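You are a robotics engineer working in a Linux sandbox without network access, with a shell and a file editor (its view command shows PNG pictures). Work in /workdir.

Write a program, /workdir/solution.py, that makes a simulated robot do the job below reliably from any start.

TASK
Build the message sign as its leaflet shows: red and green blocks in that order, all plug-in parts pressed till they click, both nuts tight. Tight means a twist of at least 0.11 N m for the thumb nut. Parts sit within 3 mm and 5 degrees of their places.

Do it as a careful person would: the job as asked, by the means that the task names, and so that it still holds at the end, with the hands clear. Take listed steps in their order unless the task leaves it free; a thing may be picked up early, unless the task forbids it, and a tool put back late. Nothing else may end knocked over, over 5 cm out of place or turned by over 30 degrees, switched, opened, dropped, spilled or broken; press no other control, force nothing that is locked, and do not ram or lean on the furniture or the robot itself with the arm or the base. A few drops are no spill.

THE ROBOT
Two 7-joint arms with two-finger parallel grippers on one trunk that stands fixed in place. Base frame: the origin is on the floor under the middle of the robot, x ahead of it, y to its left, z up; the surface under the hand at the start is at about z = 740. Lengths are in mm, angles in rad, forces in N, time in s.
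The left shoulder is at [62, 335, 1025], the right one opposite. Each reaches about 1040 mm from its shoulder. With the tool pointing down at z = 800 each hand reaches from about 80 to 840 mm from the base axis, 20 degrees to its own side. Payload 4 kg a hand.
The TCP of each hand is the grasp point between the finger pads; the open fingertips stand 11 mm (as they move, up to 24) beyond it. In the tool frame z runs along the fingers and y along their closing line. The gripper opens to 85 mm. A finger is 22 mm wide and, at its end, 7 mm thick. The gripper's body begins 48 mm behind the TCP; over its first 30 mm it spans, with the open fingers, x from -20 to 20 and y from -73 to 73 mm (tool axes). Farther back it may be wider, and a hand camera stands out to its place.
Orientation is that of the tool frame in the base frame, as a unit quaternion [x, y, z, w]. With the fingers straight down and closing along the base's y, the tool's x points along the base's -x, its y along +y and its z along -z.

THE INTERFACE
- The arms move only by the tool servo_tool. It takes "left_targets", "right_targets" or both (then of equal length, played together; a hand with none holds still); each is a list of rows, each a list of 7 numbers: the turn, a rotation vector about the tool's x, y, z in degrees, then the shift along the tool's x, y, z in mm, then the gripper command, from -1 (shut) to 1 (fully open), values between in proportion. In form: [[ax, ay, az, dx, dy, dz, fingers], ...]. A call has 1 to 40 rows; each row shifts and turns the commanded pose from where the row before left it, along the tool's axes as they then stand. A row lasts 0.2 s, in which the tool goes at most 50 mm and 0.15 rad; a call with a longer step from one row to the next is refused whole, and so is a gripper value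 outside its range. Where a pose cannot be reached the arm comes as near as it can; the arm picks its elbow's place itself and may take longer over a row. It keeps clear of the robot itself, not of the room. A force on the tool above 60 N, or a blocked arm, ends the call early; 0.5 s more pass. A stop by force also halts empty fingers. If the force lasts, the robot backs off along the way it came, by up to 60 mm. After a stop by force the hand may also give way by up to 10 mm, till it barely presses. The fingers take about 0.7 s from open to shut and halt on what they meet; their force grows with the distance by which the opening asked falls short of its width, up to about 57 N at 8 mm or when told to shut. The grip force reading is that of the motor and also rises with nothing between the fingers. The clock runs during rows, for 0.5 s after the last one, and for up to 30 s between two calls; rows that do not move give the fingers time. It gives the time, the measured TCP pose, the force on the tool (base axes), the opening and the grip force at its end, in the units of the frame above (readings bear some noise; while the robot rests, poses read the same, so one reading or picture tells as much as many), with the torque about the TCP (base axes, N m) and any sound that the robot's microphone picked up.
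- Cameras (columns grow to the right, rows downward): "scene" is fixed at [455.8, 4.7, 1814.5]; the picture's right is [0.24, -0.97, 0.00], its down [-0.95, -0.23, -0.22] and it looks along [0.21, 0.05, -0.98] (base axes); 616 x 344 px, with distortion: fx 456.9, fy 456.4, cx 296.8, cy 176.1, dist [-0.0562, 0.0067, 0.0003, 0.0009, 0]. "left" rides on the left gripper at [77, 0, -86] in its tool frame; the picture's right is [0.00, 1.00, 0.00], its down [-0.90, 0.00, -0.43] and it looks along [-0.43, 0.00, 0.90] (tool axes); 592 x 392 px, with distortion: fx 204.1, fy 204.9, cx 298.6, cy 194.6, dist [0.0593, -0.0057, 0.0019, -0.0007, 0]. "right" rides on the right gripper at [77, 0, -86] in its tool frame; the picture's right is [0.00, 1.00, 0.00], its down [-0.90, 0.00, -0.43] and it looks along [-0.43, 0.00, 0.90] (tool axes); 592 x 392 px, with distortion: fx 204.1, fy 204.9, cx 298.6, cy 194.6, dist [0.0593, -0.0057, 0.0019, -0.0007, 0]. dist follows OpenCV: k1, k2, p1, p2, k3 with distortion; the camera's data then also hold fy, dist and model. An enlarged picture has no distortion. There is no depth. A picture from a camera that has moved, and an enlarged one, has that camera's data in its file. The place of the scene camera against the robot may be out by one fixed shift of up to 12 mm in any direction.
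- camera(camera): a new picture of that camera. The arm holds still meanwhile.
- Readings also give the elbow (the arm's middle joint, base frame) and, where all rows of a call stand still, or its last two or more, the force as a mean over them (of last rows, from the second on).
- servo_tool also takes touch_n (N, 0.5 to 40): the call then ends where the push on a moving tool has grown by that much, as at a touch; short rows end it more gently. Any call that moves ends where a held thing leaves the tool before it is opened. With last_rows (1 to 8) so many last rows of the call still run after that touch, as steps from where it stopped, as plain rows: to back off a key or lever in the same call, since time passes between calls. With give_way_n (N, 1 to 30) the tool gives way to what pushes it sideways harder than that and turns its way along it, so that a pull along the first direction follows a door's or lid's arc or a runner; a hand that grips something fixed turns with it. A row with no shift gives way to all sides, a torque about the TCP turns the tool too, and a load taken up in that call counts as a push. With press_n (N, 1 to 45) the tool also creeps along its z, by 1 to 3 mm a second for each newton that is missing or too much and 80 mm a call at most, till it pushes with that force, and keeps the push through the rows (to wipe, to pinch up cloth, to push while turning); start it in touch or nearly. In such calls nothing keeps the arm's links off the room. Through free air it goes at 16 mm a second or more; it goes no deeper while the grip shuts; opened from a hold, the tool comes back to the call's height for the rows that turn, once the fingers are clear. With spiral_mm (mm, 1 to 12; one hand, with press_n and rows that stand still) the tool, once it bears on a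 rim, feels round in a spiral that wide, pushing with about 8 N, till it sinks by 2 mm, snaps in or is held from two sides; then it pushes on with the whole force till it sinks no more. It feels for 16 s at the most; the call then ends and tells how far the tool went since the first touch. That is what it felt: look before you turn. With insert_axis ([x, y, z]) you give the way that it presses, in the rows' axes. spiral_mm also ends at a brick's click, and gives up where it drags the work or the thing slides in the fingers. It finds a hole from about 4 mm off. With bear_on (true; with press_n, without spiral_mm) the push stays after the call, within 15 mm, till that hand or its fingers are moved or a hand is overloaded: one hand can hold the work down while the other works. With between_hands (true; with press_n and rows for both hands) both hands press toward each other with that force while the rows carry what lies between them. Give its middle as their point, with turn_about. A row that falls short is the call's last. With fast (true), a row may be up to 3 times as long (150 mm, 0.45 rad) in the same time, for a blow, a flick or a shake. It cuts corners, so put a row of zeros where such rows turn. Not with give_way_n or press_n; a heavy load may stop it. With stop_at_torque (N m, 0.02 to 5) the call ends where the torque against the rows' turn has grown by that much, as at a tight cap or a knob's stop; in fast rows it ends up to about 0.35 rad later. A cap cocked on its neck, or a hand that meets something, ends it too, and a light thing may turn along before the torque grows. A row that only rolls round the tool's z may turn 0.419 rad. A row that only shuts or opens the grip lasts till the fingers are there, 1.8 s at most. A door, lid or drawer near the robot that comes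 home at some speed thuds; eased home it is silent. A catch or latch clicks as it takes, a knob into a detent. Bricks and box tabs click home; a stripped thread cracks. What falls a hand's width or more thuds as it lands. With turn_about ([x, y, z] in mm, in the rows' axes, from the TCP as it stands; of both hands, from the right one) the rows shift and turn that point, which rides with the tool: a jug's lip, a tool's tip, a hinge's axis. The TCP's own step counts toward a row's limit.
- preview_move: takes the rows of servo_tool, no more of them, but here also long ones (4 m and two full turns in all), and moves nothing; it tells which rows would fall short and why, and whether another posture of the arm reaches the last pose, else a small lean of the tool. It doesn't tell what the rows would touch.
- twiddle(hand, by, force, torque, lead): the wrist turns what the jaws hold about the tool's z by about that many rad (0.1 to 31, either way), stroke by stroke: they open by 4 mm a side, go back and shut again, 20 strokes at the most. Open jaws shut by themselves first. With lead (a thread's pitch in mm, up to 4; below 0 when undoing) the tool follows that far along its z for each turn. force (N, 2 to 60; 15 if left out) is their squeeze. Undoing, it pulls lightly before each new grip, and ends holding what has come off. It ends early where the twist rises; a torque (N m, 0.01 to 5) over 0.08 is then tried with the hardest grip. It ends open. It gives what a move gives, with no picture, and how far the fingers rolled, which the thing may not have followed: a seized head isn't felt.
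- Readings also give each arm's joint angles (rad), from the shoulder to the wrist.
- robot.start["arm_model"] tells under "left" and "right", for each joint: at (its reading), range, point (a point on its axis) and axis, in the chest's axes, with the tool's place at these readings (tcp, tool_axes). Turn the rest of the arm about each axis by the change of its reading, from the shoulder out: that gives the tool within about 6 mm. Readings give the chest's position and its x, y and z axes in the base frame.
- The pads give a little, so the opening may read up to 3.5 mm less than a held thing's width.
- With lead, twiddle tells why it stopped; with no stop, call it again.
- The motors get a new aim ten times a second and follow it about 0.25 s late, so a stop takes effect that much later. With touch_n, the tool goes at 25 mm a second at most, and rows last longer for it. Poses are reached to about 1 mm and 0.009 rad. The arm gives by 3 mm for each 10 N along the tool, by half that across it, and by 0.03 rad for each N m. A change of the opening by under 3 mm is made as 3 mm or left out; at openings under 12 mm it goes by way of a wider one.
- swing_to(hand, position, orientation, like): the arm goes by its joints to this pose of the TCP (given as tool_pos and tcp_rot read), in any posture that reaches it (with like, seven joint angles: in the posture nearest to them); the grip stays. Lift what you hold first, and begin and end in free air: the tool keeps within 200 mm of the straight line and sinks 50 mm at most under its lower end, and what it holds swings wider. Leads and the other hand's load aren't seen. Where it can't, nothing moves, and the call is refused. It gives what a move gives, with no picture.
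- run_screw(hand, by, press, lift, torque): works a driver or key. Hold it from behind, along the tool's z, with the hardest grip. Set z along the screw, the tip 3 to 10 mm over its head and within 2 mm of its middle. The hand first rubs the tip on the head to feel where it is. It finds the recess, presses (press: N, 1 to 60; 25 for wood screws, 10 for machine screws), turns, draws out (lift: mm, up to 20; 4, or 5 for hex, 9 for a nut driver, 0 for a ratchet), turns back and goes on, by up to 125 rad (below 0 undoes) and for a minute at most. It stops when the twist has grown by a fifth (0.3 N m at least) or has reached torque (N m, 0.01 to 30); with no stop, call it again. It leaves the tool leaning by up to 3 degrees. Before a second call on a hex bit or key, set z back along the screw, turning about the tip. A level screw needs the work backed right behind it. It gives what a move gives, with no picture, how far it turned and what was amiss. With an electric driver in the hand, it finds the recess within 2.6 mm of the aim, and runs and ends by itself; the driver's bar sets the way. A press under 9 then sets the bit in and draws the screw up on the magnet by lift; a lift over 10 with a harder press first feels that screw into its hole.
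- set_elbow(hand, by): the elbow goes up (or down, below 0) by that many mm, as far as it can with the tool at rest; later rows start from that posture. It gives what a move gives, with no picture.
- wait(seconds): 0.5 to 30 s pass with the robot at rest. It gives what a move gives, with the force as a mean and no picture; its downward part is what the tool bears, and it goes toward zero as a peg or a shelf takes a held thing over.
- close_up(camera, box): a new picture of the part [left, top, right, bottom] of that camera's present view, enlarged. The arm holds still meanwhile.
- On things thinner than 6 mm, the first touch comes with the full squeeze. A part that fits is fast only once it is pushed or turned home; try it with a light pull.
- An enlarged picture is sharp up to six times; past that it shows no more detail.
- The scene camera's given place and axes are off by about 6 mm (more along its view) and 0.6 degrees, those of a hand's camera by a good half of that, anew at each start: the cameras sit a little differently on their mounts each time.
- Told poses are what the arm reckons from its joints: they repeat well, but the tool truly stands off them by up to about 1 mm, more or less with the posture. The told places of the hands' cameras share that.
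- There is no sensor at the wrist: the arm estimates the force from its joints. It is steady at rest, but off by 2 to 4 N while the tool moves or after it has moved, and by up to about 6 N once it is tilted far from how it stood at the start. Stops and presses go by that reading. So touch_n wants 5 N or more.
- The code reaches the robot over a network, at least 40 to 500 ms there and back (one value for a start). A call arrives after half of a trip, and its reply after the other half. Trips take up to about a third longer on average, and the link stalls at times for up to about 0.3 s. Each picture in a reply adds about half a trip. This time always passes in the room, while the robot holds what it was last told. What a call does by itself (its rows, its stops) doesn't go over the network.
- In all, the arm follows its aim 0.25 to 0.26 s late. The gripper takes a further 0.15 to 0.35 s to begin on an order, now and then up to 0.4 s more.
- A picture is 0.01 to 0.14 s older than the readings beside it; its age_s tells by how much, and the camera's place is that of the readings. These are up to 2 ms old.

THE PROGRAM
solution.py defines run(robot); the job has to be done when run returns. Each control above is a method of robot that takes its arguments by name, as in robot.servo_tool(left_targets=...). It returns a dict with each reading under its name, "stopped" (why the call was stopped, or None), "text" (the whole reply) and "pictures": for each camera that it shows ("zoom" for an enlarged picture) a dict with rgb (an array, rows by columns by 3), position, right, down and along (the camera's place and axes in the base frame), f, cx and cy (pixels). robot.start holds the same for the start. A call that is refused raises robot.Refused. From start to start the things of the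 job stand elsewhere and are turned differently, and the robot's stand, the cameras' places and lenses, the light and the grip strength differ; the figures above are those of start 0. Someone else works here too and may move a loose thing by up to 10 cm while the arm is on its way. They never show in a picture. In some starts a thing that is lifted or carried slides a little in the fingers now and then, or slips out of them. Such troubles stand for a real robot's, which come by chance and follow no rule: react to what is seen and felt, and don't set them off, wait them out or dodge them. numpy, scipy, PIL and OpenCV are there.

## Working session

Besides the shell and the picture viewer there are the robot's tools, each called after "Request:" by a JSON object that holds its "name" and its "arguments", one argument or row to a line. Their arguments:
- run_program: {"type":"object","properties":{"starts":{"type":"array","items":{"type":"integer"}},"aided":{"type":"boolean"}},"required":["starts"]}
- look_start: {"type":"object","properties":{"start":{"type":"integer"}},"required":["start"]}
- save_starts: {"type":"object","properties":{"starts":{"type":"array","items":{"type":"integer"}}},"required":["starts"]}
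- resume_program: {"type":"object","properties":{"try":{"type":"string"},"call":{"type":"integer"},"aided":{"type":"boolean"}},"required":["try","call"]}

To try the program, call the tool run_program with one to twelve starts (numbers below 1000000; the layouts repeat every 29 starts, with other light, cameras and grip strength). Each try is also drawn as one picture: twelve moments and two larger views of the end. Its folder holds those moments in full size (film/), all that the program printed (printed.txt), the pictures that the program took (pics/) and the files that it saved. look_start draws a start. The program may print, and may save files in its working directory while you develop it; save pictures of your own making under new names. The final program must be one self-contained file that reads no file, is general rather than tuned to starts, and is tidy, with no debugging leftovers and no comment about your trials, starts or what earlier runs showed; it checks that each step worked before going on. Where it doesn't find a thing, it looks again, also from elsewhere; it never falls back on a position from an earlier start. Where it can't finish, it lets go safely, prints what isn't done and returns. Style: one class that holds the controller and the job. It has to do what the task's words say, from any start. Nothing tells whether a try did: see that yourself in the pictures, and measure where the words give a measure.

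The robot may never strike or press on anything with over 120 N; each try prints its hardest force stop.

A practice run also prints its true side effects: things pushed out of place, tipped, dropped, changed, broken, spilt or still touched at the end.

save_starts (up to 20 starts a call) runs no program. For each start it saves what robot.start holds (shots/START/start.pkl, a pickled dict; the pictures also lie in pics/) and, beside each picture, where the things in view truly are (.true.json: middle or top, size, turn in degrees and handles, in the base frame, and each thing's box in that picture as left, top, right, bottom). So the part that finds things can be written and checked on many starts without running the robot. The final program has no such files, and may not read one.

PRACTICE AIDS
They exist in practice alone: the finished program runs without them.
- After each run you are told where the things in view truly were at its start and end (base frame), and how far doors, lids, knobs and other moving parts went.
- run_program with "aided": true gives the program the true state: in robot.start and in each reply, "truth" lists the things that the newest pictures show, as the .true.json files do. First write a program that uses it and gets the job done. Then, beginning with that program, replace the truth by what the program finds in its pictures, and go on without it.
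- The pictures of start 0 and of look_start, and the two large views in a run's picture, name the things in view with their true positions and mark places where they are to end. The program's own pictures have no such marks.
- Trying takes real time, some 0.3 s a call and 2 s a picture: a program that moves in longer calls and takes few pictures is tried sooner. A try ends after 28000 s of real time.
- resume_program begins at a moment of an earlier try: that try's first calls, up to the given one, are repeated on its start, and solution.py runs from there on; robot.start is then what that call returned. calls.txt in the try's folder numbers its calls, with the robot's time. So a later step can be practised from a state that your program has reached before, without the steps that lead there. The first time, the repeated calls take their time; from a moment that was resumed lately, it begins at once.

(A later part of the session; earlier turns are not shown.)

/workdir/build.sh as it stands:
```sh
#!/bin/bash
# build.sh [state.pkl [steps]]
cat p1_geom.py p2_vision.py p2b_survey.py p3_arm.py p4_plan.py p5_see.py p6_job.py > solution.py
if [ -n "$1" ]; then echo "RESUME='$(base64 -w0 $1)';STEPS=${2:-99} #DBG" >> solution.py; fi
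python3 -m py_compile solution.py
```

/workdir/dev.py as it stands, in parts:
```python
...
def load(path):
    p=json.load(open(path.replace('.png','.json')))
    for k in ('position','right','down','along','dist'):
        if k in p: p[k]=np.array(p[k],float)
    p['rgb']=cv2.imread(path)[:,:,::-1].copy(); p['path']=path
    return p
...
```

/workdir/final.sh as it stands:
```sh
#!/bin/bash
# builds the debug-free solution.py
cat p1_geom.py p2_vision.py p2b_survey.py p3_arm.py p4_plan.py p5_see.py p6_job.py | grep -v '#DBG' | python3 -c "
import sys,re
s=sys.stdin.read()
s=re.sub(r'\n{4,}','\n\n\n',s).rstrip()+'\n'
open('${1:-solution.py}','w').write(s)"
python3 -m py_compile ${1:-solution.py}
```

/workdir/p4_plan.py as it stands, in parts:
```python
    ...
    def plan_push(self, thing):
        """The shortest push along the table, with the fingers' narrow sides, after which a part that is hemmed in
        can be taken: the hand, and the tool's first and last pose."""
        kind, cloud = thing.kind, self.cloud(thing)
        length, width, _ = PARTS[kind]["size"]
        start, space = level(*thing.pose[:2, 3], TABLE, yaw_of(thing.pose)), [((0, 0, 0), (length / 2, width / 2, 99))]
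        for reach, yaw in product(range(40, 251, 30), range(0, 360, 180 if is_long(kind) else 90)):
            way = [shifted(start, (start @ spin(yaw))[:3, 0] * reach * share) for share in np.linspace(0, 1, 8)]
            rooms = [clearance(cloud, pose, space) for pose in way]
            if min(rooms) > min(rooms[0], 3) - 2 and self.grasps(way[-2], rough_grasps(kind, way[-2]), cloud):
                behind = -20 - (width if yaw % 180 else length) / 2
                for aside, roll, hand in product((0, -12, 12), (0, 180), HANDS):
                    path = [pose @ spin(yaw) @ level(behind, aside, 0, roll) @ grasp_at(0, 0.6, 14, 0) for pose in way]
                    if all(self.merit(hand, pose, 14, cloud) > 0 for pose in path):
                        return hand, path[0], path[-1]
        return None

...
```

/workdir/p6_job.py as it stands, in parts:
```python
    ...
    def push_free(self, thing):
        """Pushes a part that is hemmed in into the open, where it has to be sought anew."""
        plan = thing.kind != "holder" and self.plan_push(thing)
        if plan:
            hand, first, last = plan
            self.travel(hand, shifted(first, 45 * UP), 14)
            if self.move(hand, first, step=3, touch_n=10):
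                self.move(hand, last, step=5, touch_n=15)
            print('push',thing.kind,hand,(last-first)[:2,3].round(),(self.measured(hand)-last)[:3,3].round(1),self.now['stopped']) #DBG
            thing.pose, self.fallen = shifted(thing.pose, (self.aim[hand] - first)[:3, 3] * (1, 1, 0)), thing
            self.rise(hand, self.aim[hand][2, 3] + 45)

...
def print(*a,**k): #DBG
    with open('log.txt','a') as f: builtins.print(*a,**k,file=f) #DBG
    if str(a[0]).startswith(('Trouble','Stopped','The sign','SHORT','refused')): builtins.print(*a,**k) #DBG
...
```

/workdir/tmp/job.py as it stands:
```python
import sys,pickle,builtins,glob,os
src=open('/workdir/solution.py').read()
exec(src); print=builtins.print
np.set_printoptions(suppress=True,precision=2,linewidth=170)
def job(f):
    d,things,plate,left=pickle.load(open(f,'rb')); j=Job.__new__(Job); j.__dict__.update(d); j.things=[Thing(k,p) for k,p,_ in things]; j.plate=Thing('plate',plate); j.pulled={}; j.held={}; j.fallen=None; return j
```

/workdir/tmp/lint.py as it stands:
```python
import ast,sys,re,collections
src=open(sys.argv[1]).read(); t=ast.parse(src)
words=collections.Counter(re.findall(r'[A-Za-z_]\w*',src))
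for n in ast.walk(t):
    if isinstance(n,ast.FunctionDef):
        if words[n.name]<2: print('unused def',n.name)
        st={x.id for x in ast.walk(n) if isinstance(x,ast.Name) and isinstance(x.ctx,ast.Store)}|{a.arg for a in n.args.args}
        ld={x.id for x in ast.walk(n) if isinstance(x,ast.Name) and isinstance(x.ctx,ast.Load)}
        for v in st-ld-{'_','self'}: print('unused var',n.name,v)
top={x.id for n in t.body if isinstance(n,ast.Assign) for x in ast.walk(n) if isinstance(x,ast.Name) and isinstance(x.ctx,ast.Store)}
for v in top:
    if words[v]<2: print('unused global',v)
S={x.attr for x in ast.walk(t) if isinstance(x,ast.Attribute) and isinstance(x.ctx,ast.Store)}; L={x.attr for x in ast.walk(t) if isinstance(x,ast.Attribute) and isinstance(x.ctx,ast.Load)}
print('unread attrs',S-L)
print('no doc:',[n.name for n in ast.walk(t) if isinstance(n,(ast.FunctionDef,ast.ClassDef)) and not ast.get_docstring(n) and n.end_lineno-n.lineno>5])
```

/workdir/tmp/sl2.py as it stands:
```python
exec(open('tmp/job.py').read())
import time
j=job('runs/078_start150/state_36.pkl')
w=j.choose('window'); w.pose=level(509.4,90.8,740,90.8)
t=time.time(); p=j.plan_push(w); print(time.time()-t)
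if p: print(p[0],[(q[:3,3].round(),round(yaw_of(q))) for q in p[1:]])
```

```bash
cd /workdir && sed -i 's/product((0, -12, 12), (0, 180), HANDS)/product((0, -5, 5, -10, 10), (0, 180), HANDS)/; s/grasp_at(0, 0.6, 14, 0)/grasp_at(0, 0.6, 12, 0)/; s/self.merit(hand, pose, 14, cloud)/self.merit(hand, pose, 12, cloud)/' p4_plan.py && sed -i 's/shifted(first, 45 \* UP), 14)/shifted(first, 45 * UP), 12)/' p6_job.py && ./build.sh && ./px tmp/sl2.py; cat > tmp/v1.py <<'EOF'
exec(open('tmp/job.py').read())
ims=[]
for f in ('runs/076_start146/fall_863.pkl','runs/076_start145/fall_822.pkl','runs/056_start101/fall_436.pkl'):
    kind,spot,views,others,T=pickle.load(open(f,'rb')); print(f,T,spot[:3,3])
    row=[cv2.resize(v['rgb'][...,::-1],(430,290)) for v in views]; row+=[row[0]*0]*(3-len(row)); ims.append(np.hstack(row))
cv2.imwrite('tmp/m.png',np.vstack(ims))
EOF
./px tmp/v1.py
```

```text
2.0796945095062256
left [(array([497., 283., 765.]), -89), (array([499., 123., 765.]), -89)]
runs/076_start146/fall_863.pkl [{'name': 'sign window', 'centre': [661.0, 91.0, 761.0], 'size': [344.0, 58.0, 3.0], 'yaw': -98.0, 'tilt': 12, 'foot_top_z': [743.0, 779.0]}] [568.73  54.54 823.7 ]
runs/076_start145/fall_822.pkl [{'name': 'sign window', 'centre': [571.0, -7.0, 749.0], 'size': [344.0, 58.0, 3.0], 'yaw': -80.0, 'tilt': 3, 'foot_top_z': [740.0, 759.0]}] [567.86 -36.13 823.32]
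runs/056_start101/fall_436.pkl [{'name': 'sign window', 'centre': [704.0, 154.0, 762.0], 'size': [344.0, 58.0, 3.0], 'yaw': -94.0, 'tilt': 45, 'foot_top_z': [740.0, 783.0]}] [655.89 122.99 823.1 ]
```

View /workdir/tmp/m.png

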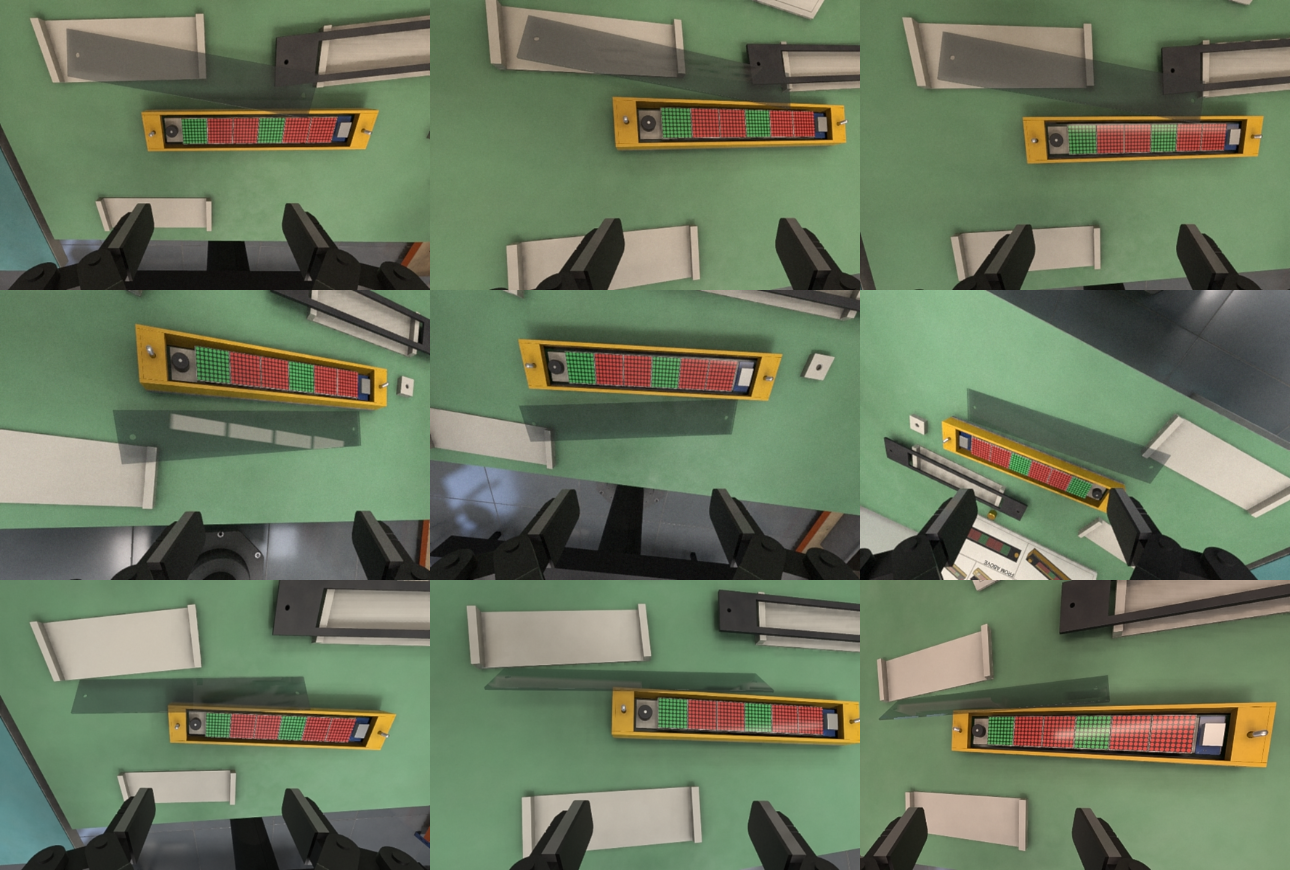

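```bash
cd /workdir && ./final.sh tmp/final.py && python3 tmp/lint.py tmp/final.py; awk 'length>120' tmp/final.py; ./build.sh; mkdir -p tmp/bak4 && cp p*_*.py tmp/bak4/
```

```text
unread attrs set()
no doc: ['allowed', '__init__']
```

Request:
{"name": "run_program", "arguments": {
  "starts": [155,156,157,158,159,160,161,162,163,164,165,166]
}}

```text
start 155: the program ran to its end; ended at 1330 s after 646 calls; force stops 0; side effects: none; picture: runs/083_start155/film.png
truly, at the start (base frame, mm): sign back plate middle [740.0, -92.0, 764.0], turned -90.0 degrees; driver board middle [580.0, 126.0, 758.0], turned -101.0 degrees; sign surround middle [558.0, -307.0, 752.0], turned -96.0 degrees; sign window middle [828.0, 125.0, 755.0], turned -90.0 degrees; sign bezel middle [828.0, -265.0, 756.0], turned -90.0 degrees; green dot matrix block middle [731.0, 218.0, 747.0], turned -170.0 degrees; red dot matrix block middle [738.0, 134.0, 747.0], turned -44.0 degrees; red dot matrix block middle [734.0, -426.0, 747.0], turned 98.0 degrees; green dot matrix block middle [735.0, -316.0, 747.0], turned -72.0 degrees; red dot matrix block middle [755.0, 321.0, 747.0], turned 72.0 degrees; red dot matrix block middle [679.0, 314.0, 747.0], turned -73.0 degrees; controller card middle [725.0, -528.0, 747.0], turned 85.0 degrees; buzzer middle [527.0, -91.0, 748.0], turned -47.0 degrees; thumb nut middle [542.0, -534.0, 747.0], turned -180.0 degrees; thumb nut middle [654.0, -231.0, 747.0], turned 113.0 degrees; parts rest middle [580.0, 126.0, 747.0], turned -101.0 degrees
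truly, at the end (base frame, mm): sign back plate middle [648.0, -94.0, 764.0], turned -90.0 degrees; driver board middle [648.0, -94.0, 756.0], turned -90.0 degrees; sign surround middle [648.0, -93.0, 760.0], turned -90.0 degrees; sign window middle [648.0, -93.0, 773.0], turned -90.0 degrees; sign bezel middle [648.0, -94.0, 777.0], turned -90.0 degrees; green dot matrix block middle [647.0, 3.0, 762.0], turned 90.0 degrees; red dot matrix block middle [648.0, -36.0, 762.0], turned -90.0 degrees; red dot matrix block middle [648.0, -74.0, 762.0], turned -90.0 degrees; green dot matrix block middle [648.0, -113.0, 762.0], turned 90.0 degrees; red dot matrix block middle [649.0, -191.0, 762.0], turned 90.0 degrees; red dot matrix block middle [648.0, -152.0, 762.0], turned -90.0 degrees; buzzer middle [647.0, 38.0, 762.0], turned -92.0 degrees; thumb nut middle [649.0, -252.0, 787.0], turned -157.0 degrees; thumb nut middle [647.0, 64.0, 787.0], turned -151.0 degrees; power lead middle [669.0, -625.0, 743.0]; power supply middle [702.0, 700.0, 754.0], turned -93.0 degrees
Trouble: the fingers missed the thumb nut.
The sign is built.

start 156: the program ran to its end; ended at 1193 s after 468 calls; force stops 0; side effects: none; picture: runs/083_start156/film.png
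truly, at the start (base frame, mm): sign back plate middle [530.0, -132.0, 764.0], turned -87.0 degrees; driver board middle [421.0, 121.0, 758.0], turned -90.0 degrees; sign surround middle [435.0, -294.0, 752.0], turned -90.0 degrees; sign window middle [688.0, 55.0, 755.0], turned -95.0 degrees; sign bezel middle [678.0, -315.0, 756.0], turned -90.0 degrees; green dot matrix block middle [518.0, 235.0, 747.0], turned 126.0 degrees; red dot matrix block middle [514.0, 117.0, 747.0], turned -94.0 degrees; red dot matrix block middle [548.0, -353.0, 747.0], turned -95.0 degrees; green dot matrix block middle [455.0, -566.0, 747.0], turned 179.0 degrees; red dot matrix block middle [607.0, 166.0, 747.0], turned 5.0 degrees; red dot matrix block middle [594.0, 99.0, 747.0], turned -167.0 degrees; controller card middle [603.0, -339.0, 747.0], turned 154.0 degrees; buzzer middle [751.0, -395.0, 748.0], turned 118.0 degrees; thumb nut middle [369.0, -412.0, 747.0], turned -164.0 degrees; thumb nut middle [507.0, -453.0, 747.0], turned 83.0 degrees; parts rest middle [421.0, 121.0, 747.0], turned -90.0 degrees
truly, at the end (base frame, mm): sign back plate middle [529.0, -131.0, 764.0], turned -87.0 degrees; driver board middle [529.0, -131.0, 756.0], turned -87.0 degrees; sign surround middle [529.0, -131.0, 760.0], turned -87.0 degrees; sign window middle [529.0, -131.0, 773.0], turned -87.0 degrees; sign bezel middle [529.0, -131.0, 777.0], turned -87.0 degrees; green dot matrix block middle [525.0, -34.0, 762.0], turned 93.0 degrees; red dot matrix block middle [528.0, -112.0, 762.0], turned -87.0 degrees; red dot matrix block middle [532.0, -189.0, 762.0], turned -87.0 degrees; green dot matrix block middle [530.0, -151.0, 762.0], turned -87.0 degrees; red dot matrix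 block middle [534.0, -228.0, 762.0], turned 93.0 degrees; red dot matrix block middle [527.0, -73.0, 762.0], turned 93.0 degrees; controller card middle [536.0, -263.0, 762.0], turned -87.0 degrees; buzzer middle [523.0, 1.0, 762.0], turned -149.0 degrees; thumb nut middle [521.0, 27.0, 787.0], turned -108.0 degrees; thumb nut middle [537.0, -289.0, 787.0], turned 109.0 degrees; power supply middle [552.0, 650.0, 754.0], turned -93.0 degrees
The sign is built.

start 157: the program ran to its end; ended at 1376 s after 661 calls; force stops 0; side effects: none; picture: runs/083_start157/film.png
truly, at the start (base frame, mm): sign back plate middle [665.0, 76.0, 764.0], turned -98.0 degrees; driver board middle [526.0, 247.0, 758.0], turned -99.0 degrees; sign surround middle [510.0, -128.0, 752.0], turned -84.0 degrees; sign window middle [828.0, 267.0, 755.0], turned -87.0 degrees; sign bezel middle [776.0, -105.0, 756.0], turned -88.0 degrees; green dot matrix block middle [731.0, 448.0, 747.0], turned 7.0 degrees; red dot matrix block middle [633.0, 291.0, 747.0], turned -110.0 degrees; red dot matrix block middle [659.0, -145.0, 747.0], turned 102.0 degrees; green dot matrix block middle [657.0, -355.0, 747.0], turned 25.0 degrees; red dot matrix block middle [711.0, 295.0, 747.0], turned 138.0 degrees; red dot matrix block middle [636.0, 398.0, 747.0], turned 114.0 degrees; controller card middle [817.0, -316.0, 747.0], turned 11.0 degrees; buzzer middle [584.0, -195.0, 748.0], turned 45.0 degrees; thumb nut middle [565.0, -391.0, 747.0], turned -3.0 degrees; thumb nut middle [644.0, -222.0, 747.0], turned 52.0 degrees; parts rest middle [526.0, 247.0, 747.0], turned -99.0 degrees
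truly, at the end (base frame, mm): sign back plate middle [665.0, 77.0, 764.0], turned -90.0 degrees; driver board middle [666.0, 77.0, 756.0], turned -90.0 degrees; sign surround middle [665.0, 78.0, 760.0], turned -90.0 degrees; sign window middle [665.0, 78.0, 773.0], turned -90.0 degrees; sign bezel middle [665.0, 77.0, 777.0], turned -90.0 degrees; green dot matrix block middle [666.0, 174.0, 762.0], turned -90.0 degrees; red dot matrix block middle [666.0, 97.0, 762.0], turned 90.0 degrees; red dot matrix block middle [665.0, -20.0, 762.0], turned 90.0 degrees; green dot matrix block middle [666.0, 58.0, 762.0], turned -90.0 degrees; red dot matrix block middle [666.0, 135.0, 762.0], turned 90.0 degrees; red dot matrix block middle [665.0, 19.0, 762.0], turned 90.0 degrees; controller card middle [665.0, -55.0, 762.0], turned 89.0 degrees; buzzer middle [667.0, 209.0, 762.0], turned -46.0 degrees; thumb nut middle [664.0, -81.0, 787.0], turned 5.0 degrees; thumb nut middle [666.0, 235.0, 787.0], turned 54.0 degrees; power lead middle [619.0, -475.0, 743.0]
Trouble: the green block is not where it was seen.
The sign is built.

start 158: the program ran to its end; ended at 1199 s after 451 calls; force stops 0; side effects: none; picture: runs/083_start158/film.png
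truly, at the start (base frame, mm): sign back plate middle [517.0, -39.0, 764.0], turned -92.0 degrees; driver board middle [401.0, 117.0, 758.0], turned -91.0 degrees; sign surround middle [399.0, -242.0, 752.0], turned -82.0 degrees; sign window middle [698.0, 131.0, 755.0], turned -96.0 degrees; sign bezel middle [696.0, -276.0, 756.0], turned -92.0 degrees; green dot matrix block middle [596.0, 229.0, 747.0], turned -74.0 degrees; red dot matrix block middle [596.0, -35.0, 747.0], turned 81.0 degrees; red dot matrix block middle [495.0, -279.0, 747.0], turned -71.0 degrees; green dot matrix block middle [526.0, -495.0, 747.0], turned -7.0 degrees; red dot matrix block middle [492.0, 272.0, 747.0], turned 89.0 degrees; red dot matrix block middle [499.0, 208.0, 747.0], turned -98.0 degrees; controller card middle [503.0, -401.0, 747.0], turned -76.0 degrees; buzzer middle [528.0, -357.0, 748.0], turned 122.0 degrees; thumb nut middle [449.0, -473.0, 747.0], turned -73.0 degrees; thumb nut middle [602.0, -515.0, 747.0], turned -165.0 degrees; parts rest middle [401.0, 117.0, 747.0], turned -91.0 degrees
truly, at the end (base frame, mm): sign back plate middle [518.0, -39.0, 764.0], turned -92.0 degrees; driver board middle [519.0, -39.0, 756.0], turned -92.0 degrees; sign surround middle [518.0, -38.0, 760.0], turned -92.0 degrees; sign window middle [518.0, -38.0, 773.0], turned -92.0 degrees; sign bezel middle [518.0, -38.0, 777.0], turned -92.0 degrees; green dot matrix block middle [521.0, 58.0, 762.0], turned -92.0 degrees; red dot matrix block middle [520.0, 20.0, 762.0], turned 88.0 degrees; red dot matrix block middle [519.0, -19.0, 762.0], turned 88.0 degrees; green dot matrix block middle [518.0, -58.0, 762.0], turned 88.0 degrees; red dot matrix block middle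 [516.0, -136.0, 762.0], turned 88.0 degrees; red dot matrix block middle [517.0, -97.0, 762.0], turned -92.0 degrees; thumb nut middle [523.0, 119.0, 787.0], turned -27.0 degrees; thumb nut middle [513.0, -196.0, 787.0], turned -152.0 degrees; power lead middle [519.0, -625.0, 743.0]; power plug middle [614.0, -577.0, 747.0], turned -90.0 degrees; power outlet middle [640.0, 575.0, 754.0], turned -90.0 degrees
The sign is built.

start 159: the program ran to its end; ended at 1160 s after 500 calls; force stops 0; side effects: none; picture: runs/083_start159/film.png
truly, at the start (base frame, mm): sign back plate middle [644.0, 21.0, 764.0], turned -97.0 degrees; driver board middle [532.0, 202.0, 758.0], turned -93.0 degrees; sign surround middle [535.0, -175.0, 752.0], turned -92.0 degrees; sign window middle [796.0, 247.0, 755.0], turned -89.0 degrees; sign bezel middle [782.0, -139.0, 756.0], turned -96.0 degrees; green dot matrix block middle [690.0, 347.0, 747.0], turned -60.0 degrees; red dot matrix block middle [617.0, 252.0, 747.0], turned 18.0 degrees; red dot matrix block middle [611.0, -327.0, 747.0], turned 162.0 degrees; green dot matrix block middle [631.0, -198.0, 747.0], turned -53.0 degrees; red dot matrix block middle [607.0, 357.0, 747.0], turned 55.0 degrees; red dot matrix block middle [699.0, 254.0, 747.0], turned -105.0 degrees; controller card middle [473.0, -266.0, 747.0], turned -10.0 degrees; buzzer middle [470.0, -214.0, 748.0], turned -76.0 degrees; thumb nut middle [624.0, -386.0, 747.0], turned -179.0 degrees; thumb nut middle [524.0, -412.0, 747.0], turned 86.0 degrees; buzzer holder middle [690.0, -270.0, 745.0], turned -90.0 degrees
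truly, at the end (base frame, mm): sign back plate middle [645.0, 21.0, 764.0], turned -97.0 degrees; driver board middle [645.0, 21.0, 756.0], turned -97.0 degrees; sign surround middle [644.0, 21.0, 760.0], turned -97.0 degrees; sign window middle [644.0, 21.0, 773.0], turned -97.0 degrees; sign bezel middle [644.0, 21.0, 777.0], turned -97.0 degrees; green dot matrix block middle [657.0, 117.0, 762.0], turned -97.0 degrees; red dot matrix block middle [652.0, 79.0, 762.0], turned -97.0 degrees; red dot matrix block middle [638.0, -37.0, 762.0], turned -97.0 degrees; green dot matrix block middle [643.0, 2.0, 762.0], turned 83.0 degrees; red dot matrix block middle [633.0, -75.0, 762.0], turned -97.0 degrees; red dot matrix block middle [647.0, 40.0, 762.0], turned 83.0 degrees; controller card middle [629.0, -110.0, 762.0], turned 83.0 degrees; buzzer middle [661.0, 152.0, 762.0], turned -113.0 degrees; thumb nut middle [664.0, 178.0, 787.0], turned -168.0 degrees; thumb nut middle [625.0, -136.0, 787.0], turned 85.0 degrees; power lead middle [619.0, -525.0, 743.0]
The sign is built.

start 160: the program ran to its end; ended at 1347 s after 673 calls; force stops 0; side effects: none; picture: runs/083_start160/film.png
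truly, at the start (base frame, mm): sign back plate middle [714.0, -36.0, 764.0], turned -93.0 degrees; driver board middle [550.0, 140.0, 758.0], turned -88.0 degrees; sign surround middle [566.0, -245.0, 752.0], turned -88.0 degrees; sign window middle [862.0, 208.0, 755.0], turned -90.0 degrees; sign bezel middle [862.0, -235.0, 756.0], turned -89.0 degrees; green dot matrix block middle [651.0, 307.0, 747.0], turned -104.0 degrees; red dot matrix block middle [779.0, 328.0, 747.0], turned -144.0 degrees; red dot matrix block middle [643.0, -254.0, 747.0], turned 126.0 degrees; green dot matrix block middle [676.0, -348.0, 747.0], turned -66.0 degrees; red dot matrix block middle [649.0, 232.0, 747.0], turned -81.0 degrees; red dot matrix block middle [711.0, 215.0, 747.0], turned -97.0 degrees; controller card middle [762.0, -239.0, 747.0], turned -79.0 degrees; buzzer middle [724.0, -456.0, 748.0], turned -97.0 degrees; thumb nut middle [503.0, -205.0, 747.0], turned -77.0 degrees; thumb nut middle [633.0, -85.0, 747.0], turned 136.0 degrees; parts rest middle [550.0, 140.0, 747.0], turned -88.0 degrees
truly, at the end (base frame, mm): sign back plate middle [693.0, -51.0, 764.0], turned -84.0 degrees; driver board middle [693.0, -52.0, 756.0], turned -84.0 degrees; sign surround middle [693.0, -52.0, 760.0], turned -84.0 degrees; sign window middle [693.0, -51.0, 773.0], turned -84.0 degrees; sign bezel middle [862.0, -235.0, 756.0], turned -89.0 degrees; green dot matrix block middle [683.0, 45.0, 762.0], turned 96.0 degrees; red dot matrix block middle [703.0, -148.0, 762.0], turned -84.0 degrees; red dot matrix block middle [691.0, -32.0, 762.0], turned -84.0 degrees; green dot matrix block middle [695.0, -71.0, 762.0], turned 96.0 degrees; red dot matrix block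 middle [687.0, 6.0, 762.0], turned -84.0 degrees; red dot matrix block middle [699.0, -110.0, 762.0], turned -84.0 degrees; controller card middle [707.0, -183.0, 762.0], turned 96.0 degrees; buzzer middle [679.0, 80.0, 762.0], turned -153.0 degrees; thumb nut middle [503.0, -205.0, 747.0], turned -77.0 degrees; thumb nut middle [633.0, -85.0, 747.0], turned 136.0 degrees; power lead middle [669.0, -575.0, 743.0]
Trouble: the fingers missed the red block.
Trouble: there is no room to work.
Trouble: there is no room to work.
Trouble: there is no room to work.
Trouble: there is no room to work.
Trouble: there is no room to work.
Trouble: there is no room to work.
Trouble: there is no room to work.
Trouble: there is no room to work.
Stopped. Not fitted: bezel, thumb nut, thumb nut.

start 161: the program ran to its end; ended at 1716 s after 667 calls; force stops 0; side effects: none; picture: runs/083_start161/film.png
truly, at the start (base frame, mm): sign back plate middle [618.0, -91.0, 764.0], turned -86.0 degrees; driver board middle [454.0, 112.0, 758.0], turned -92.0 degrees; sign surround middle [467.0, -272.0, 752.0], turned -88.0 degrees; sign window middle [721.0, 109.0, 755.0], turned -93.0 degrees; sign bezel middle [762.0, -254.0, 756.0], turned -86.0 degrees; green dot matrix block middle [618.0, 224.0, 747.0], turned 169.0 degrees; red dot matrix block middle [560.0, 155.0, 747.0], turned -44.0 degrees; red dot matrix block middle [565.0, -510.0, 747.0], turned 51.0 degrees; green dot matrix block middle [740.0, -475.0, 747.0], turned 121.0 degrees; red dot matrix block middle [570.0, 309.0, 747.0], turned -63.0 degrees; red dot matrix block middle [634.0, 128.0, 747.0], turned -84.0 degrees; controller card middle [666.0, -489.0, 747.0], turned 12.0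 degrees; buzzer middle [552.0, -334.0, 748.0], turned -7.0 degrees; thumb nut middle [547.0, -289.0, 747.0], turned 50.0 degrees; thumb nut middle [578.0, -407.0, 747.0], turned 101.0 degrees; parts rest middle [454.0, 112.0, 747.0], turned -92.0 degrees
truly, at the end (base frame, mm): sign back plate middle [616.0, -92.0, 764.0], turned -87.0 degrees; driver board middle [616.0, -92.0, 756.0], turned -87.0 degrees; sign surround middle [615.0, -92.0, 760.0], turned -87.0 degrees; sign window middle [615.0, -92.0, 773.0], turned -87.0 degrees; sign bezel middle [687.0, -201.0, 742.0], turned -85.0 degrees; green dot matrix block middle [610.0, 5.0, 762.0], turned 93.0 degrees; red dot matrix block middle [615.0, -72.0, 762.0], turned -87.0 degrees; red dot matrix block middle [619.0, -150.0, 762.0], turned 94.0 degrees; green dot matrix block middle [617.0, -111.0, 762.0], turned -87.0 degrees; red dot matrix block middle [622.0, -189.0, 762.0], turned -87.0 degrees; red dot matrix block middle [612.0, -34.0, 762.0], turned -87.0 degrees; controller card middle [624.0, -223.0, 762.0], turned 93.0 degrees; buzzer middle [608.0, 40.0, 762.0], turned 86.0 degrees; thumb nut middle [547.0, -289.0, 747.0], turned 50.0 degrees; thumb nut middle [578.0, -407.0, 747.0], turned 101.0 degrees; power lead middle [569.0, -625.0, 743.0]
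SHORT right stopped in row 5 (right hand): the held thing left the tool; the commanded pose is now the measured one [ 86.42 -62.64   0.59] 0.656076376427162 155 [0.138, 0.983, -0.627, 1.119, 0.559, 1.199, 0.894] [405.9, -288.9, 1260.9] [-1.4, -0.2, -1.1] ['stopped in row 5 (right hand): the held thing left the tool; the commanded pose is now the measured one']
Trouble: the bezel slipped.
Trouble: the bezel could not be taken where it lay.
Trouble: the bezel could not be taken where it lay.
Trouble: the bezel could not be taken where it lay.
Trouble: the bezel does not lie as it should.
Trouble: the bezel could not be taken where it lay.
Trouble: the bezel could not be taken where it lay.
Trouble: the bezel could not be taken where it lay.
Trouble: the bezel does not lie as it should.
Trouble: the bezel could not be taken where it lay.
Trouble: the bezel could not be taken where it lay.
Trouble: the bezel could not be taken where it lay.
Trouble: the bezel does not lie as it should.
Trouble: the bezel could not be taken where it lay.
Trouble: the bezel could not be taken where it lay.
Trouble: the bezel could not be taken where it lay.
Trouble: the bezel does not lie as it should.
Trouble: the bezel could not be taken where it lay.
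Trouble: the bezel could not be taken where it lay.
Trouble: the bezel could not be taken where it lay.
Trouble: the bezel does not lie as it should.
Trouble: the bezel could not be taken where it lay.
Trouble: the bezel could not be taken where it lay.
Trouble: the bezel could not be taken where it lay.
Trouble: the bezel does not lie as it should.
Trouble: the bezel could not be taken where it lay.
Trouble: the bezel could not be taken where it lay.
Trouble: the bezel could not be taken where it lay.
Trouble: the bezel does not lie as it should.
Stopped. Not fitted: bezel, thumb nut, thumb nut.

start 162: the program ran to its end; ended at 1438 s after 636 calls; force stops 0; side effects: none; picture: runs/083_start162/film.png
truly, at the start (base frame, mm): sign back plate middle [572.0, 37.0, 764.0], turned -91.0 degrees; driver board middle [460.0, 253.0, 758.0], turned -93.0 degrees; sign surround middle [486.0, -153.0, 752.0], turned -92.0 degrees; sign window middle [753.0, 267.0, 755.0], turned -97.0 degrees; sign bezel middle [713.0, -186.0, 756.0], turned -93.0 degrees; green dot matrix block middle [648.0, 178.0, 747.0], turned 99.0 degrees; red dot matrix block middle [554.0, 345.0, 747.0], turned -53.0 degrees; red dot matrix block middle [627.0, -214.0, 747.0], turned -23.0 degrees; green dot matrix block middle [793.0, -156.0, 747.0], turned 92.0 degrees; red dot matrix block middle [662.0, 358.0, 747.0], turned -97.0 degrees; red dot matrix block middle [586.0, 275.0, 747.0], turned 30.0 degrees; controller card middle [473.0, -374.0, 747.0], turned -44.0 degrees; buzzer middle [551.0, -257.0, 748.0], turned 68.0 degrees; thumb nut middle [423.0, -228.0, 747.0], turned -122.0 degrees; thumb nut middle [682.0, -399.0, 747.0], turned 7.0 degrees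; parts rest middle [460.0, 253.0, 747.0], turned -93.0 degrees
truly, at the end (base frame, mm): sign back plate middle [573.0, 37.0, 764.0], turned -92.0 degrees; driver board middle [573.0, 36.0, 756.0], turned -91.0 degrees; sign surround middle [573.0, 36.0, 760.0], turned -92.0 degrees; sign window middle [753.0, 267.0, 755.0], turned -97.0 degrees; sign bezel middle [713.0, -186.0, 756.0], turned -93.0 degrees; green dot matrix block middle [575.0, 133.0, 762.0], turned 89.0 degrees; red dot matrix block middle [571.0, -22.0, 762.0], turned -91.0 degrees; red dot matrix block middle [573.0, 56.0, 762.0], turned 89.0 degrees; green dot matrix block middle [572.0, 17.0, 762.0], turned 89.0 degrees; red dot matrix block middle [570.0, -61.0, 762.0], turned 89.0 degrees; red dot matrix block middle [574.0, 94.0, 762.0], turned -91.0 degrees; controller card middle [569.0, -96.0, 762.0], turned 89.0 degrees; buzzer middle [576.0, 168.0, 762.0], turned 7.0 degrees; thumb nut middle [423.0, -228.0, 747.0], turned -122.0 degrees; thumb nut middle [682.0, -399.0, 747.0], turned 7.0 degrees; power lead middle [569.0, -525.0, 743.0]
SHORT right stopped in row 2 (right hand): the held thing left the tool; the commanded pose is now the measured one [-0.11  0.09  0.42] 0.17954532632120354 224 [0.127, 0.766, -0.654, 1.616, 0.545, 0.948, 0.572] [347.9, -299.9, 1330.0] [0.3, -0.9, -0.5] ['stopped in row 2 (right hand): the held thing left the tool; the commanded pose is now the measured one']
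Trouble: the surround slipped.
Trouble: the window is no longer there.
Trouble: the window is no longer there.
Trouble: the window is no longer there.
Trouble: the window is no longer there.
Trouble: the window is no longer there.
Trouble: the window is no longer there.
Trouble: the window is no longer there.
Trouble: the window is no longer there.
Stopped. Not fitted: window, bezel, thumb nut, thumb nut.

start 163: the program ran to its end; ended at 1177 s after 528 calls; force stops 0; side effects: none; picture: runs/083_start163/film.png
truly, at the start (base frame, mm): sign back plate middle [611.0, 70.0, 764.0], turned -87.0 degrees; driver board middle [462.0, 264.0, 758.0], turned -89.0 degrees; sign surround middle [493.0, -94.0, 752.0], turned -92.0 degrees; sign window middle [734.0, 259.0, 755.0], turned -90.0 degrees; sign bezel middle [728.0, -149.0, 756.0], turned -87.0 degrees; green dot matrix block middle [574.0, 391.0, 747.0], turned 80.0 degrees; red dot matrix block middle [549.0, 310.0, 747.0], turned 109.0 degrees; red dot matrix block middle [569.0, -338.0, 747.0], turned 168.0 degrees; green dot matrix block middle [577.0, -203.0, 747.0], turned -90.0 degrees; red dot matrix block middle [578.0, 458.0, 747.0], turned -163.0 degrees; red dot matrix block middle [614.0, 309.0, 747.0], turned 151.0 degrees; controller card middle [649.0, -300.0, 747.0], turned -64.0 degrees; buzzer middle [424.0, -64.0, 748.0], turned -47.0 degrees; thumb nut middle [514.0, -363.0, 747.0], turned 2.0 degrees; thumb nut middle [700.0, -383.0, 747.0], turned 158.0 degrees; parts rest middle [462.0, 264.0, 747.0], turned -89.0 degrees
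truly, at the end (base frame, mm): sign back plate middle [612.0, 69.0, 764.0], turned -86.0 degrees; driver board middle [612.0, 69.0, 756.0], turned -86.0 degrees; sign surround middle [612.0, 70.0, 760.0], turned -86.0 degrees; sign window middle [612.0, 69.0, 773.0], turned -86.0 degrees; sign bezel middle [612.0, 69.0, 777.0], turned -86.0 degrees; green dot matrix block middle [606.0, 166.0, 762.0], turned -86.0 degrees; red dot matrix block middle [608.0, 127.0, 762.0], turned 94.0 degrees; red dot matrix block middle [615.0, 11.0, 762.0], turned -86.0 degrees; red dot matrix block middle [618.0, -28.0, 762.0], turned 94.0 degrees; red dot matrix block middle [610.0, 89.0, 762.0], turned 94.0 degrees; buzzer middle [604.0, 201.0, 762.0], turned -89.0 degrees; thumb nut middle [622.0, -88.0, 787.0], turned 175.0 degrees; power lead middle [569.0, -475.0, 743.0]; power plug middle [664.0, -523.0, 747.0], turned -90.0 degrees; data plug middle [665.0, -597.0, 747.0], turned -90.0 degrees; power plug middle [664.0, -427.0, 747.0], turned -90.0 degrees
SHORT right  [-7.58 -1.18 -4.7 ] 1.1426405682565328 107 [0.188, 1.016, -0.6, 1.134, 0.555, 1.147, 0.817] [411.0, -270.0, 1249.0] [-0.8, -0.9, -0.7] []
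SHORT left  [-1.07 -4.02  0.59] 0.9368172867066781 94 [0.323, 1.023, -0.506, 1.021, 0.447, 1.164, 0.764] [400.7, 222.1, 1246.9] [-1.7, -3.6, -1.6] []
SHORT left  [ 1.29  4.   -0.47] 0.9329574913170657 73 [0.38, 1.07, -0.468, 0.897, 0.443, 1.283, 0.719] [404.0, 199.1, 1228.9] [-0.1, 1.2, -2.4] []
SHORT right stopped in row 1 (right hand): the held thing left the tool; the commanded pose is now the measured one [ -0.11  -0.24 -26.58] 0.31988741523325387 44 [0.175, 1.117, 0.042, 0.731, -0.038, 1.293, -1.672] [433.2, -270.0, 1209.2] [-0.5, 1.5, 0.8] ['stopped in row 1 (right hand): the held thing left the tool; the commanded pose is now the measured one']
Trouble: the bezel slipped.
The sign is built.

start 164: the program ran to its end; ended at 1720 s after 647 calls; force stops 0; side effects: none; picture: runs/083_start164/film.png
truly, at the start (base frame, mm): sign back plate middle [572.0, -95.0, 764.0], turned -94.0 degrees; driver board middle [411.0, 153.0, 758.0], turned -94.0 degrees; sign surround middle [424.0, -250.0, 752.0], turned -90.0 degrees; sign window middle [677.0, 162.0, 755.0], turned -87.0 degrees; sign bezel middle [683.0, -246.0, 756.0], turned -89.0 degrees; green dot matrix block middle [590.0, 212.0, 747.0], turned -152.0 degrees; red dot matrix block middle [512.0, 176.0, 747.0], turned 176.0 degrees; red dot matrix block middle [625.0, -462.0, 747.0], turned 81.0 degrees; green dot matrix block middle [641.0, -528.0, 747.0], turned -115.0 degrees; red dot matrix block middle [588.0, 290.0, 747.0], turned 88.0 degrees; red dot matrix block middle [590.0, 118.0, 747.0], turned 73.0 degrees; controller card middle [358.0, -138.0, 747.0], turned 3.0 degrees; buzzer middle [511.0, -307.0, 748.0], turned -32.0 degrees; thumb nut middle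 [494.0, -185.0, 747.0], turned 141.0 degrees; thumb nut middle [540.0, -412.0, 747.0], turned 96.0 degrees; parts rest middle [411.0, 153.0, 747.0], turned -94.0 degrees
truly, at the end (base frame, mm): sign back plate middle [573.0, -100.0, 764.0], turned -94.0 degrees; driver board middle [573.0, -99.0, 756.0], turned -94.0 degrees; sign surround middle [573.0, -99.0, 760.0], turned -94.0 degrees; sign window middle [573.0, -100.0, 773.0], turned -94.0 degrees; sign bezel middle [573.0, -99.0, 777.0], turned -94.0 degrees; green dot matrix block middle [579.0, -3.0, 762.0], turned 86.0 degrees; red dot matrix block middle [574.0, -80.0, 762.0], turned 86.0 degrees; red dot matrix block middle [569.0, -157.0, 762.0], turned -94.0 degrees; green dot matrix block middle [572.0, -119.0, 762.0], turned -94.0 degrees; red dot matrix block middle [567.0, -196.0, 762.0], turned 86.0 degrees; red dot matrix block middle [577.0, -41.0, 762.0], turned 86.0 degrees; controller card middle [565.0, -231.0, 762.0], turned 87.0 degrees; buzzer middle [582.0, 32.0, 762.0], turned 53.0 degrees; thumb nut middle [583.0, 58.0, 787.0], turned 162.0 degrees; thumb nut middle [563.0, -257.0, 787.0], turned 108.0 degrees; power lead middle [519.0, -625.0, 743.0]
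SHORT right  [ 1.56 -9.66 -0.62] 1.0442050845456838 185 [-0.002, 0.874, -0.567, 1.461, 0.517, 0.967, 0.785] [381.0, -337.0, 1297.0] [0.3, 0.3, -1.1] []
Trouble: the red block is not where it was seen.
SHORT right  [-11.08  -0.28  -6.02] 2.659544600042781 201 [-0.101, 0.867, -0.637, 1.58, 0.611, 0.895, 0.7] [376.1, -369.0, 1300.1] [1.5, 0.3, -0.8] []
SHORT right  [-10.64   1.99  -4.8 ] 2.245287978446389 202 [-0.073, 0.855, -0.599, 1.574, 0.574, 0.89, 0.728] [373.9, -360.0, 1304.0] [2.9, 0.0, -1.9] []
SHORT right  [-2.81  2.26 -4.19] 0.36699071386168175 201 [-0.052, 0.857, -0.564, 1.543, 0.538, 0.895, 0.798] [375.0, -353.1, 1303.1] [0.5, 1.3, -0.2] []
SHORT right  [-11.05   2.05  -6.01] 2.61811418645045 200 [-0.023, 0.836, -0.517, 1.571, 0.506, 0.869, 0.768] [370.0, -343.1, 1309.2] [0.8, 0.6, -1.3] []
SHORT right  [-11.39   1.26  -5.2 ] 2.938537484431802 201 [-0.007, 0.826, -0.489, 1.578, 0.483, 0.86, 0.782] [367.0, -338.0, 1311.9] [1.8, 1.9, -2.0] []
SHORT right  [-0.51  1.6  -4.61] 3.376121072062806 199 [-0.005, 0.846, -0.49, 1.529, 0.482, 0.888, 0.908] [373.0, -338.0, 1306.0] [2.4, 0.4, -1.5] []
SHORT right stopped in row 2 (right hand): the held thing left the tool; the commanded pose is now the measured one [0.25 0.15 0.07] 0.19032846924527896 233 [-0.124, 0.648, 0.079, 1.658, -0.065, 0.84, -0.031] [311.0, -367.2, 1360.1] [3.1, -2.1, 0.0] ['stopped in row 2 (right hand): the held thing left the tool; the commanded pose is now the measured one']
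Trouble: the thumb nut slipped.
The sign is built.

start 165: the program ran to its end; ended at 1388 s after 629 calls; force stops 0; side effects: none; picture: runs/083_start165/film.png
truly, at the start (base frame, mm): sign back plate middle [597.0, -29.0, 764.0], turned -83.0 degrees; driver board middle [480.0, 175.0, 758.0], turned -90.0 degrees; sign surround middle [435.0, -291.0, 752.0], turned -84.0 degrees; sign window middle [776.0, 181.0, 755.0], turned -94.0 degrees; sign bezel middle [724.0, -190.0, 756.0], turned -92.0 degrees; green dot matrix block middle [684.0, 262.0, 747.0], turned 165.0 degrees; red dot matrix block middle [573.0, 216.0, 747.0], turned 26.0 degrees; red dot matrix block middle [533.0, -267.0, 747.0], turned 49.0 degrees; green dot matrix block middle [535.0, -394.0, 747.0], turned -32.0 degrees; red dot matrix block middle [666.0, 348.0, 747.0], turned 122.0 degrees; red dot matrix block middle [412.0, 222.0, 747.0], turned -90.0 degrees; controller card middle [808.0, -193.0, 747.0], turned 139.0 degrees; buzzer middle [507.0, -322.0, 748.0], turned -172.0 degrees; thumb nut middle [633.0, -372.0, 747.0], turned 43.0 degrees; thumb nut middle [520.0, -499.0, 747.0], turned 87.0 degrees; parts rest middle [480.0, 175.0, 747.0], turned -90.0 degrees
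truly, at the end (base frame, mm): sign back plate middle [597.0, -29.0, 764.0], turned -83.0 degrees; driver board middle [597.0, -29.0, 756.0], turned -83.0 degrees; sign surround middle [597.0, -29.0, 760.0], turned -83.0 degrees; sign window middle [596.0, -29.0, 773.0], turned -84.0 degrees; sign bezel middle [597.0, -29.0, 777.0], turned -83.0 degrees; green dot matrix block middle [586.0, 68.0, 762.0], turned 96.0 degrees; red dot matrix block middle [591.0, 29.0, 762.0], turned -84.0 degrees; red dot matrix block middle [595.0, -9.0, 762.0], turned 97.0 degrees; green dot matrix block middle [599.0, -48.0, 762.0], turned 97.0 degrees; red dot matrix block middle [604.0, -86.0, 762.0], turned 97.0 degrees; red dot matrix block middle [608.0, -125.0, 762.0], turned -83.0 degrees; controller card middle [612.0, -159.0, 762.0], turned -84.0 degrees; thumb nut middle [579.0, 128.0, 787.0], turned 88.0 degrees; thumb nut middle [615.0, -186.0, 787.0], turned 122.0 degrees; power lead middle [569.0, -575.0, 743.0]; power plug middle [664.0, -527.0, 747.0], turned -90.0 degrees
Trouble: the red block is not where it was seen.
Trouble: something lies where the controller card is to go.
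Trouble: the fingers missed the controller card.
SHORT right stopped in row 2 (right hand): the held thing left the tool; the commanded pose is now the measured one [-0.03  0.35  0.57] 0.03547092479194921 239 [-0.295, 0.738, 0.098, 1.684, -0.099, 0.726, 0.182] [329.9, -417.0, 1335.9] [-1.5, 0.4, -0.9] ['stopped in row 2 (right hand): the held thing left the tool; the commanded pose is now the measured one']
Trouble: the thumb nut slipped.
The sign is built.

start 166: the program ran to its end; ended at 1485 s after 573 calls; force stops 0; side effects: none; picture: runs/083_start166/film.png
truly, at the start (base frame, mm): sign back plate middle [697.0, -49.0, 764.0], turned -90.0 degrees; driver board middle [575.0, 154.0, 758.0], turned -103.0 degrees; sign surround middle [587.0, -260.0, 752.0], turned -87.0 degrees; sign window middle [812.0, 150.0, 755.0], turned -91.0 degrees; sign bezel middle [824.0, -229.0, 756.0], turned -90.0 degrees; green dot matrix block middle [736.0, 348.0, 747.0], turned -126.0 degrees; red dot matrix block middle [730.0, 173.0, 747.0], turned -104.0 degrees; red dot matrix block middle [768.0, -466.0, 747.0], turned 83.0 degrees; green dot matrix block middle [692.0, -406.0, 747.0], turned -72.0 degrees; red dot matrix block middle [635.0, 362.0, 747.0], turned -59.0 degrees; red dot matrix block middle [673.0, 246.0, 747.0], turned -11.0 degrees; controller card middle [582.0, -480.0, 747.0], turned 176.0 degrees; buzzer middle [606.0, -42.0, 748.0], turned -178.0 degrees; thumb nut middle [518.0, -178.0, 747.0], turned -34.0 degrees; thumb nut middle [673.0, -299.0, 747.0], turned 95.0 degrees; parts rest middle [575.0, 154.0, 747.0], turned -103.0 degrees
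truly, at the end (base frame, mm): sign back plate middle [657.0, -48.0, 764.0], turned -90.0 degrees; driver board middle [657.0, -49.0, 756.0], turned -90.0 degrees; sign surround middle [657.0, -49.0, 760.0], turned -90.0 degrees; sign window middle [657.0, -49.0, 773.0], turned -90.0 degrees; sign bezel middle [657.0, -49.0, 777.0], turned -90.0 degrees; green dot matrix block middle [657.0, 48.0, 762.0], turned 90.0 degrees; red dot matrix block middle [657.0, 9.0, 762.0], turned 90.0 degrees; red dot matrix block middle [657.0, -107.0, 762.0], turned -90.0 degrees; green dot matrix block middle [657.0, -68.0, 762.0], turned 90.0 degrees; red dot matrix block middle [657.0, -30.0, 762.0], turned -90.0 degrees; red dot matrix block middle [657.0, -146.0, 762.0], turned 90.0 degrees; buzzer middle [658.0, 83.0, 762.0], turned 92.0 degrees; thumb nut middle [658.0, 110.0, 787.0], turned -15.0 degrees; thumb nut middle [657.0, -206.0, 787.0], turned 101.0 degrees; power lead middle [669.0, -575.0, 743.0]; power plug middle [764.0, -527.0, 747.0], turned -90.0 degrees
SHORT left stopped in row 2 (left hand): the held thing left the tool; the commanded pose is now the measured one [-1.   -0.16  0.22] 0.2778294013019953 185 [0.211, 0.813, 0.019, 1.484, -0.014, 0.846, -1.531] [360.1, 271.1, 1314.2] [-1.0, 0.5, -0.7] ['stopped in row 2 (left hand): the held thing left the tool; the commanded pose is now the measured one']
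Trouble: the driver board slipped.
SHORT left stopped in row 1 (left hand): the held thing left the tool; the commanded pose is now the measured one [  0.81   0.08 -31.5 ] 0.2291857919022879 177 [0.209, 0.792, 0.019, 1.477, -0.017, 0.873, -1.529] [354.0, 273.0, 1319.8] [-0.3, 0.5, 0.8] ['stopped in row 1 (left hand): the held thing left the tool; the commanded pose is now the measured one']
The sign is built.
```

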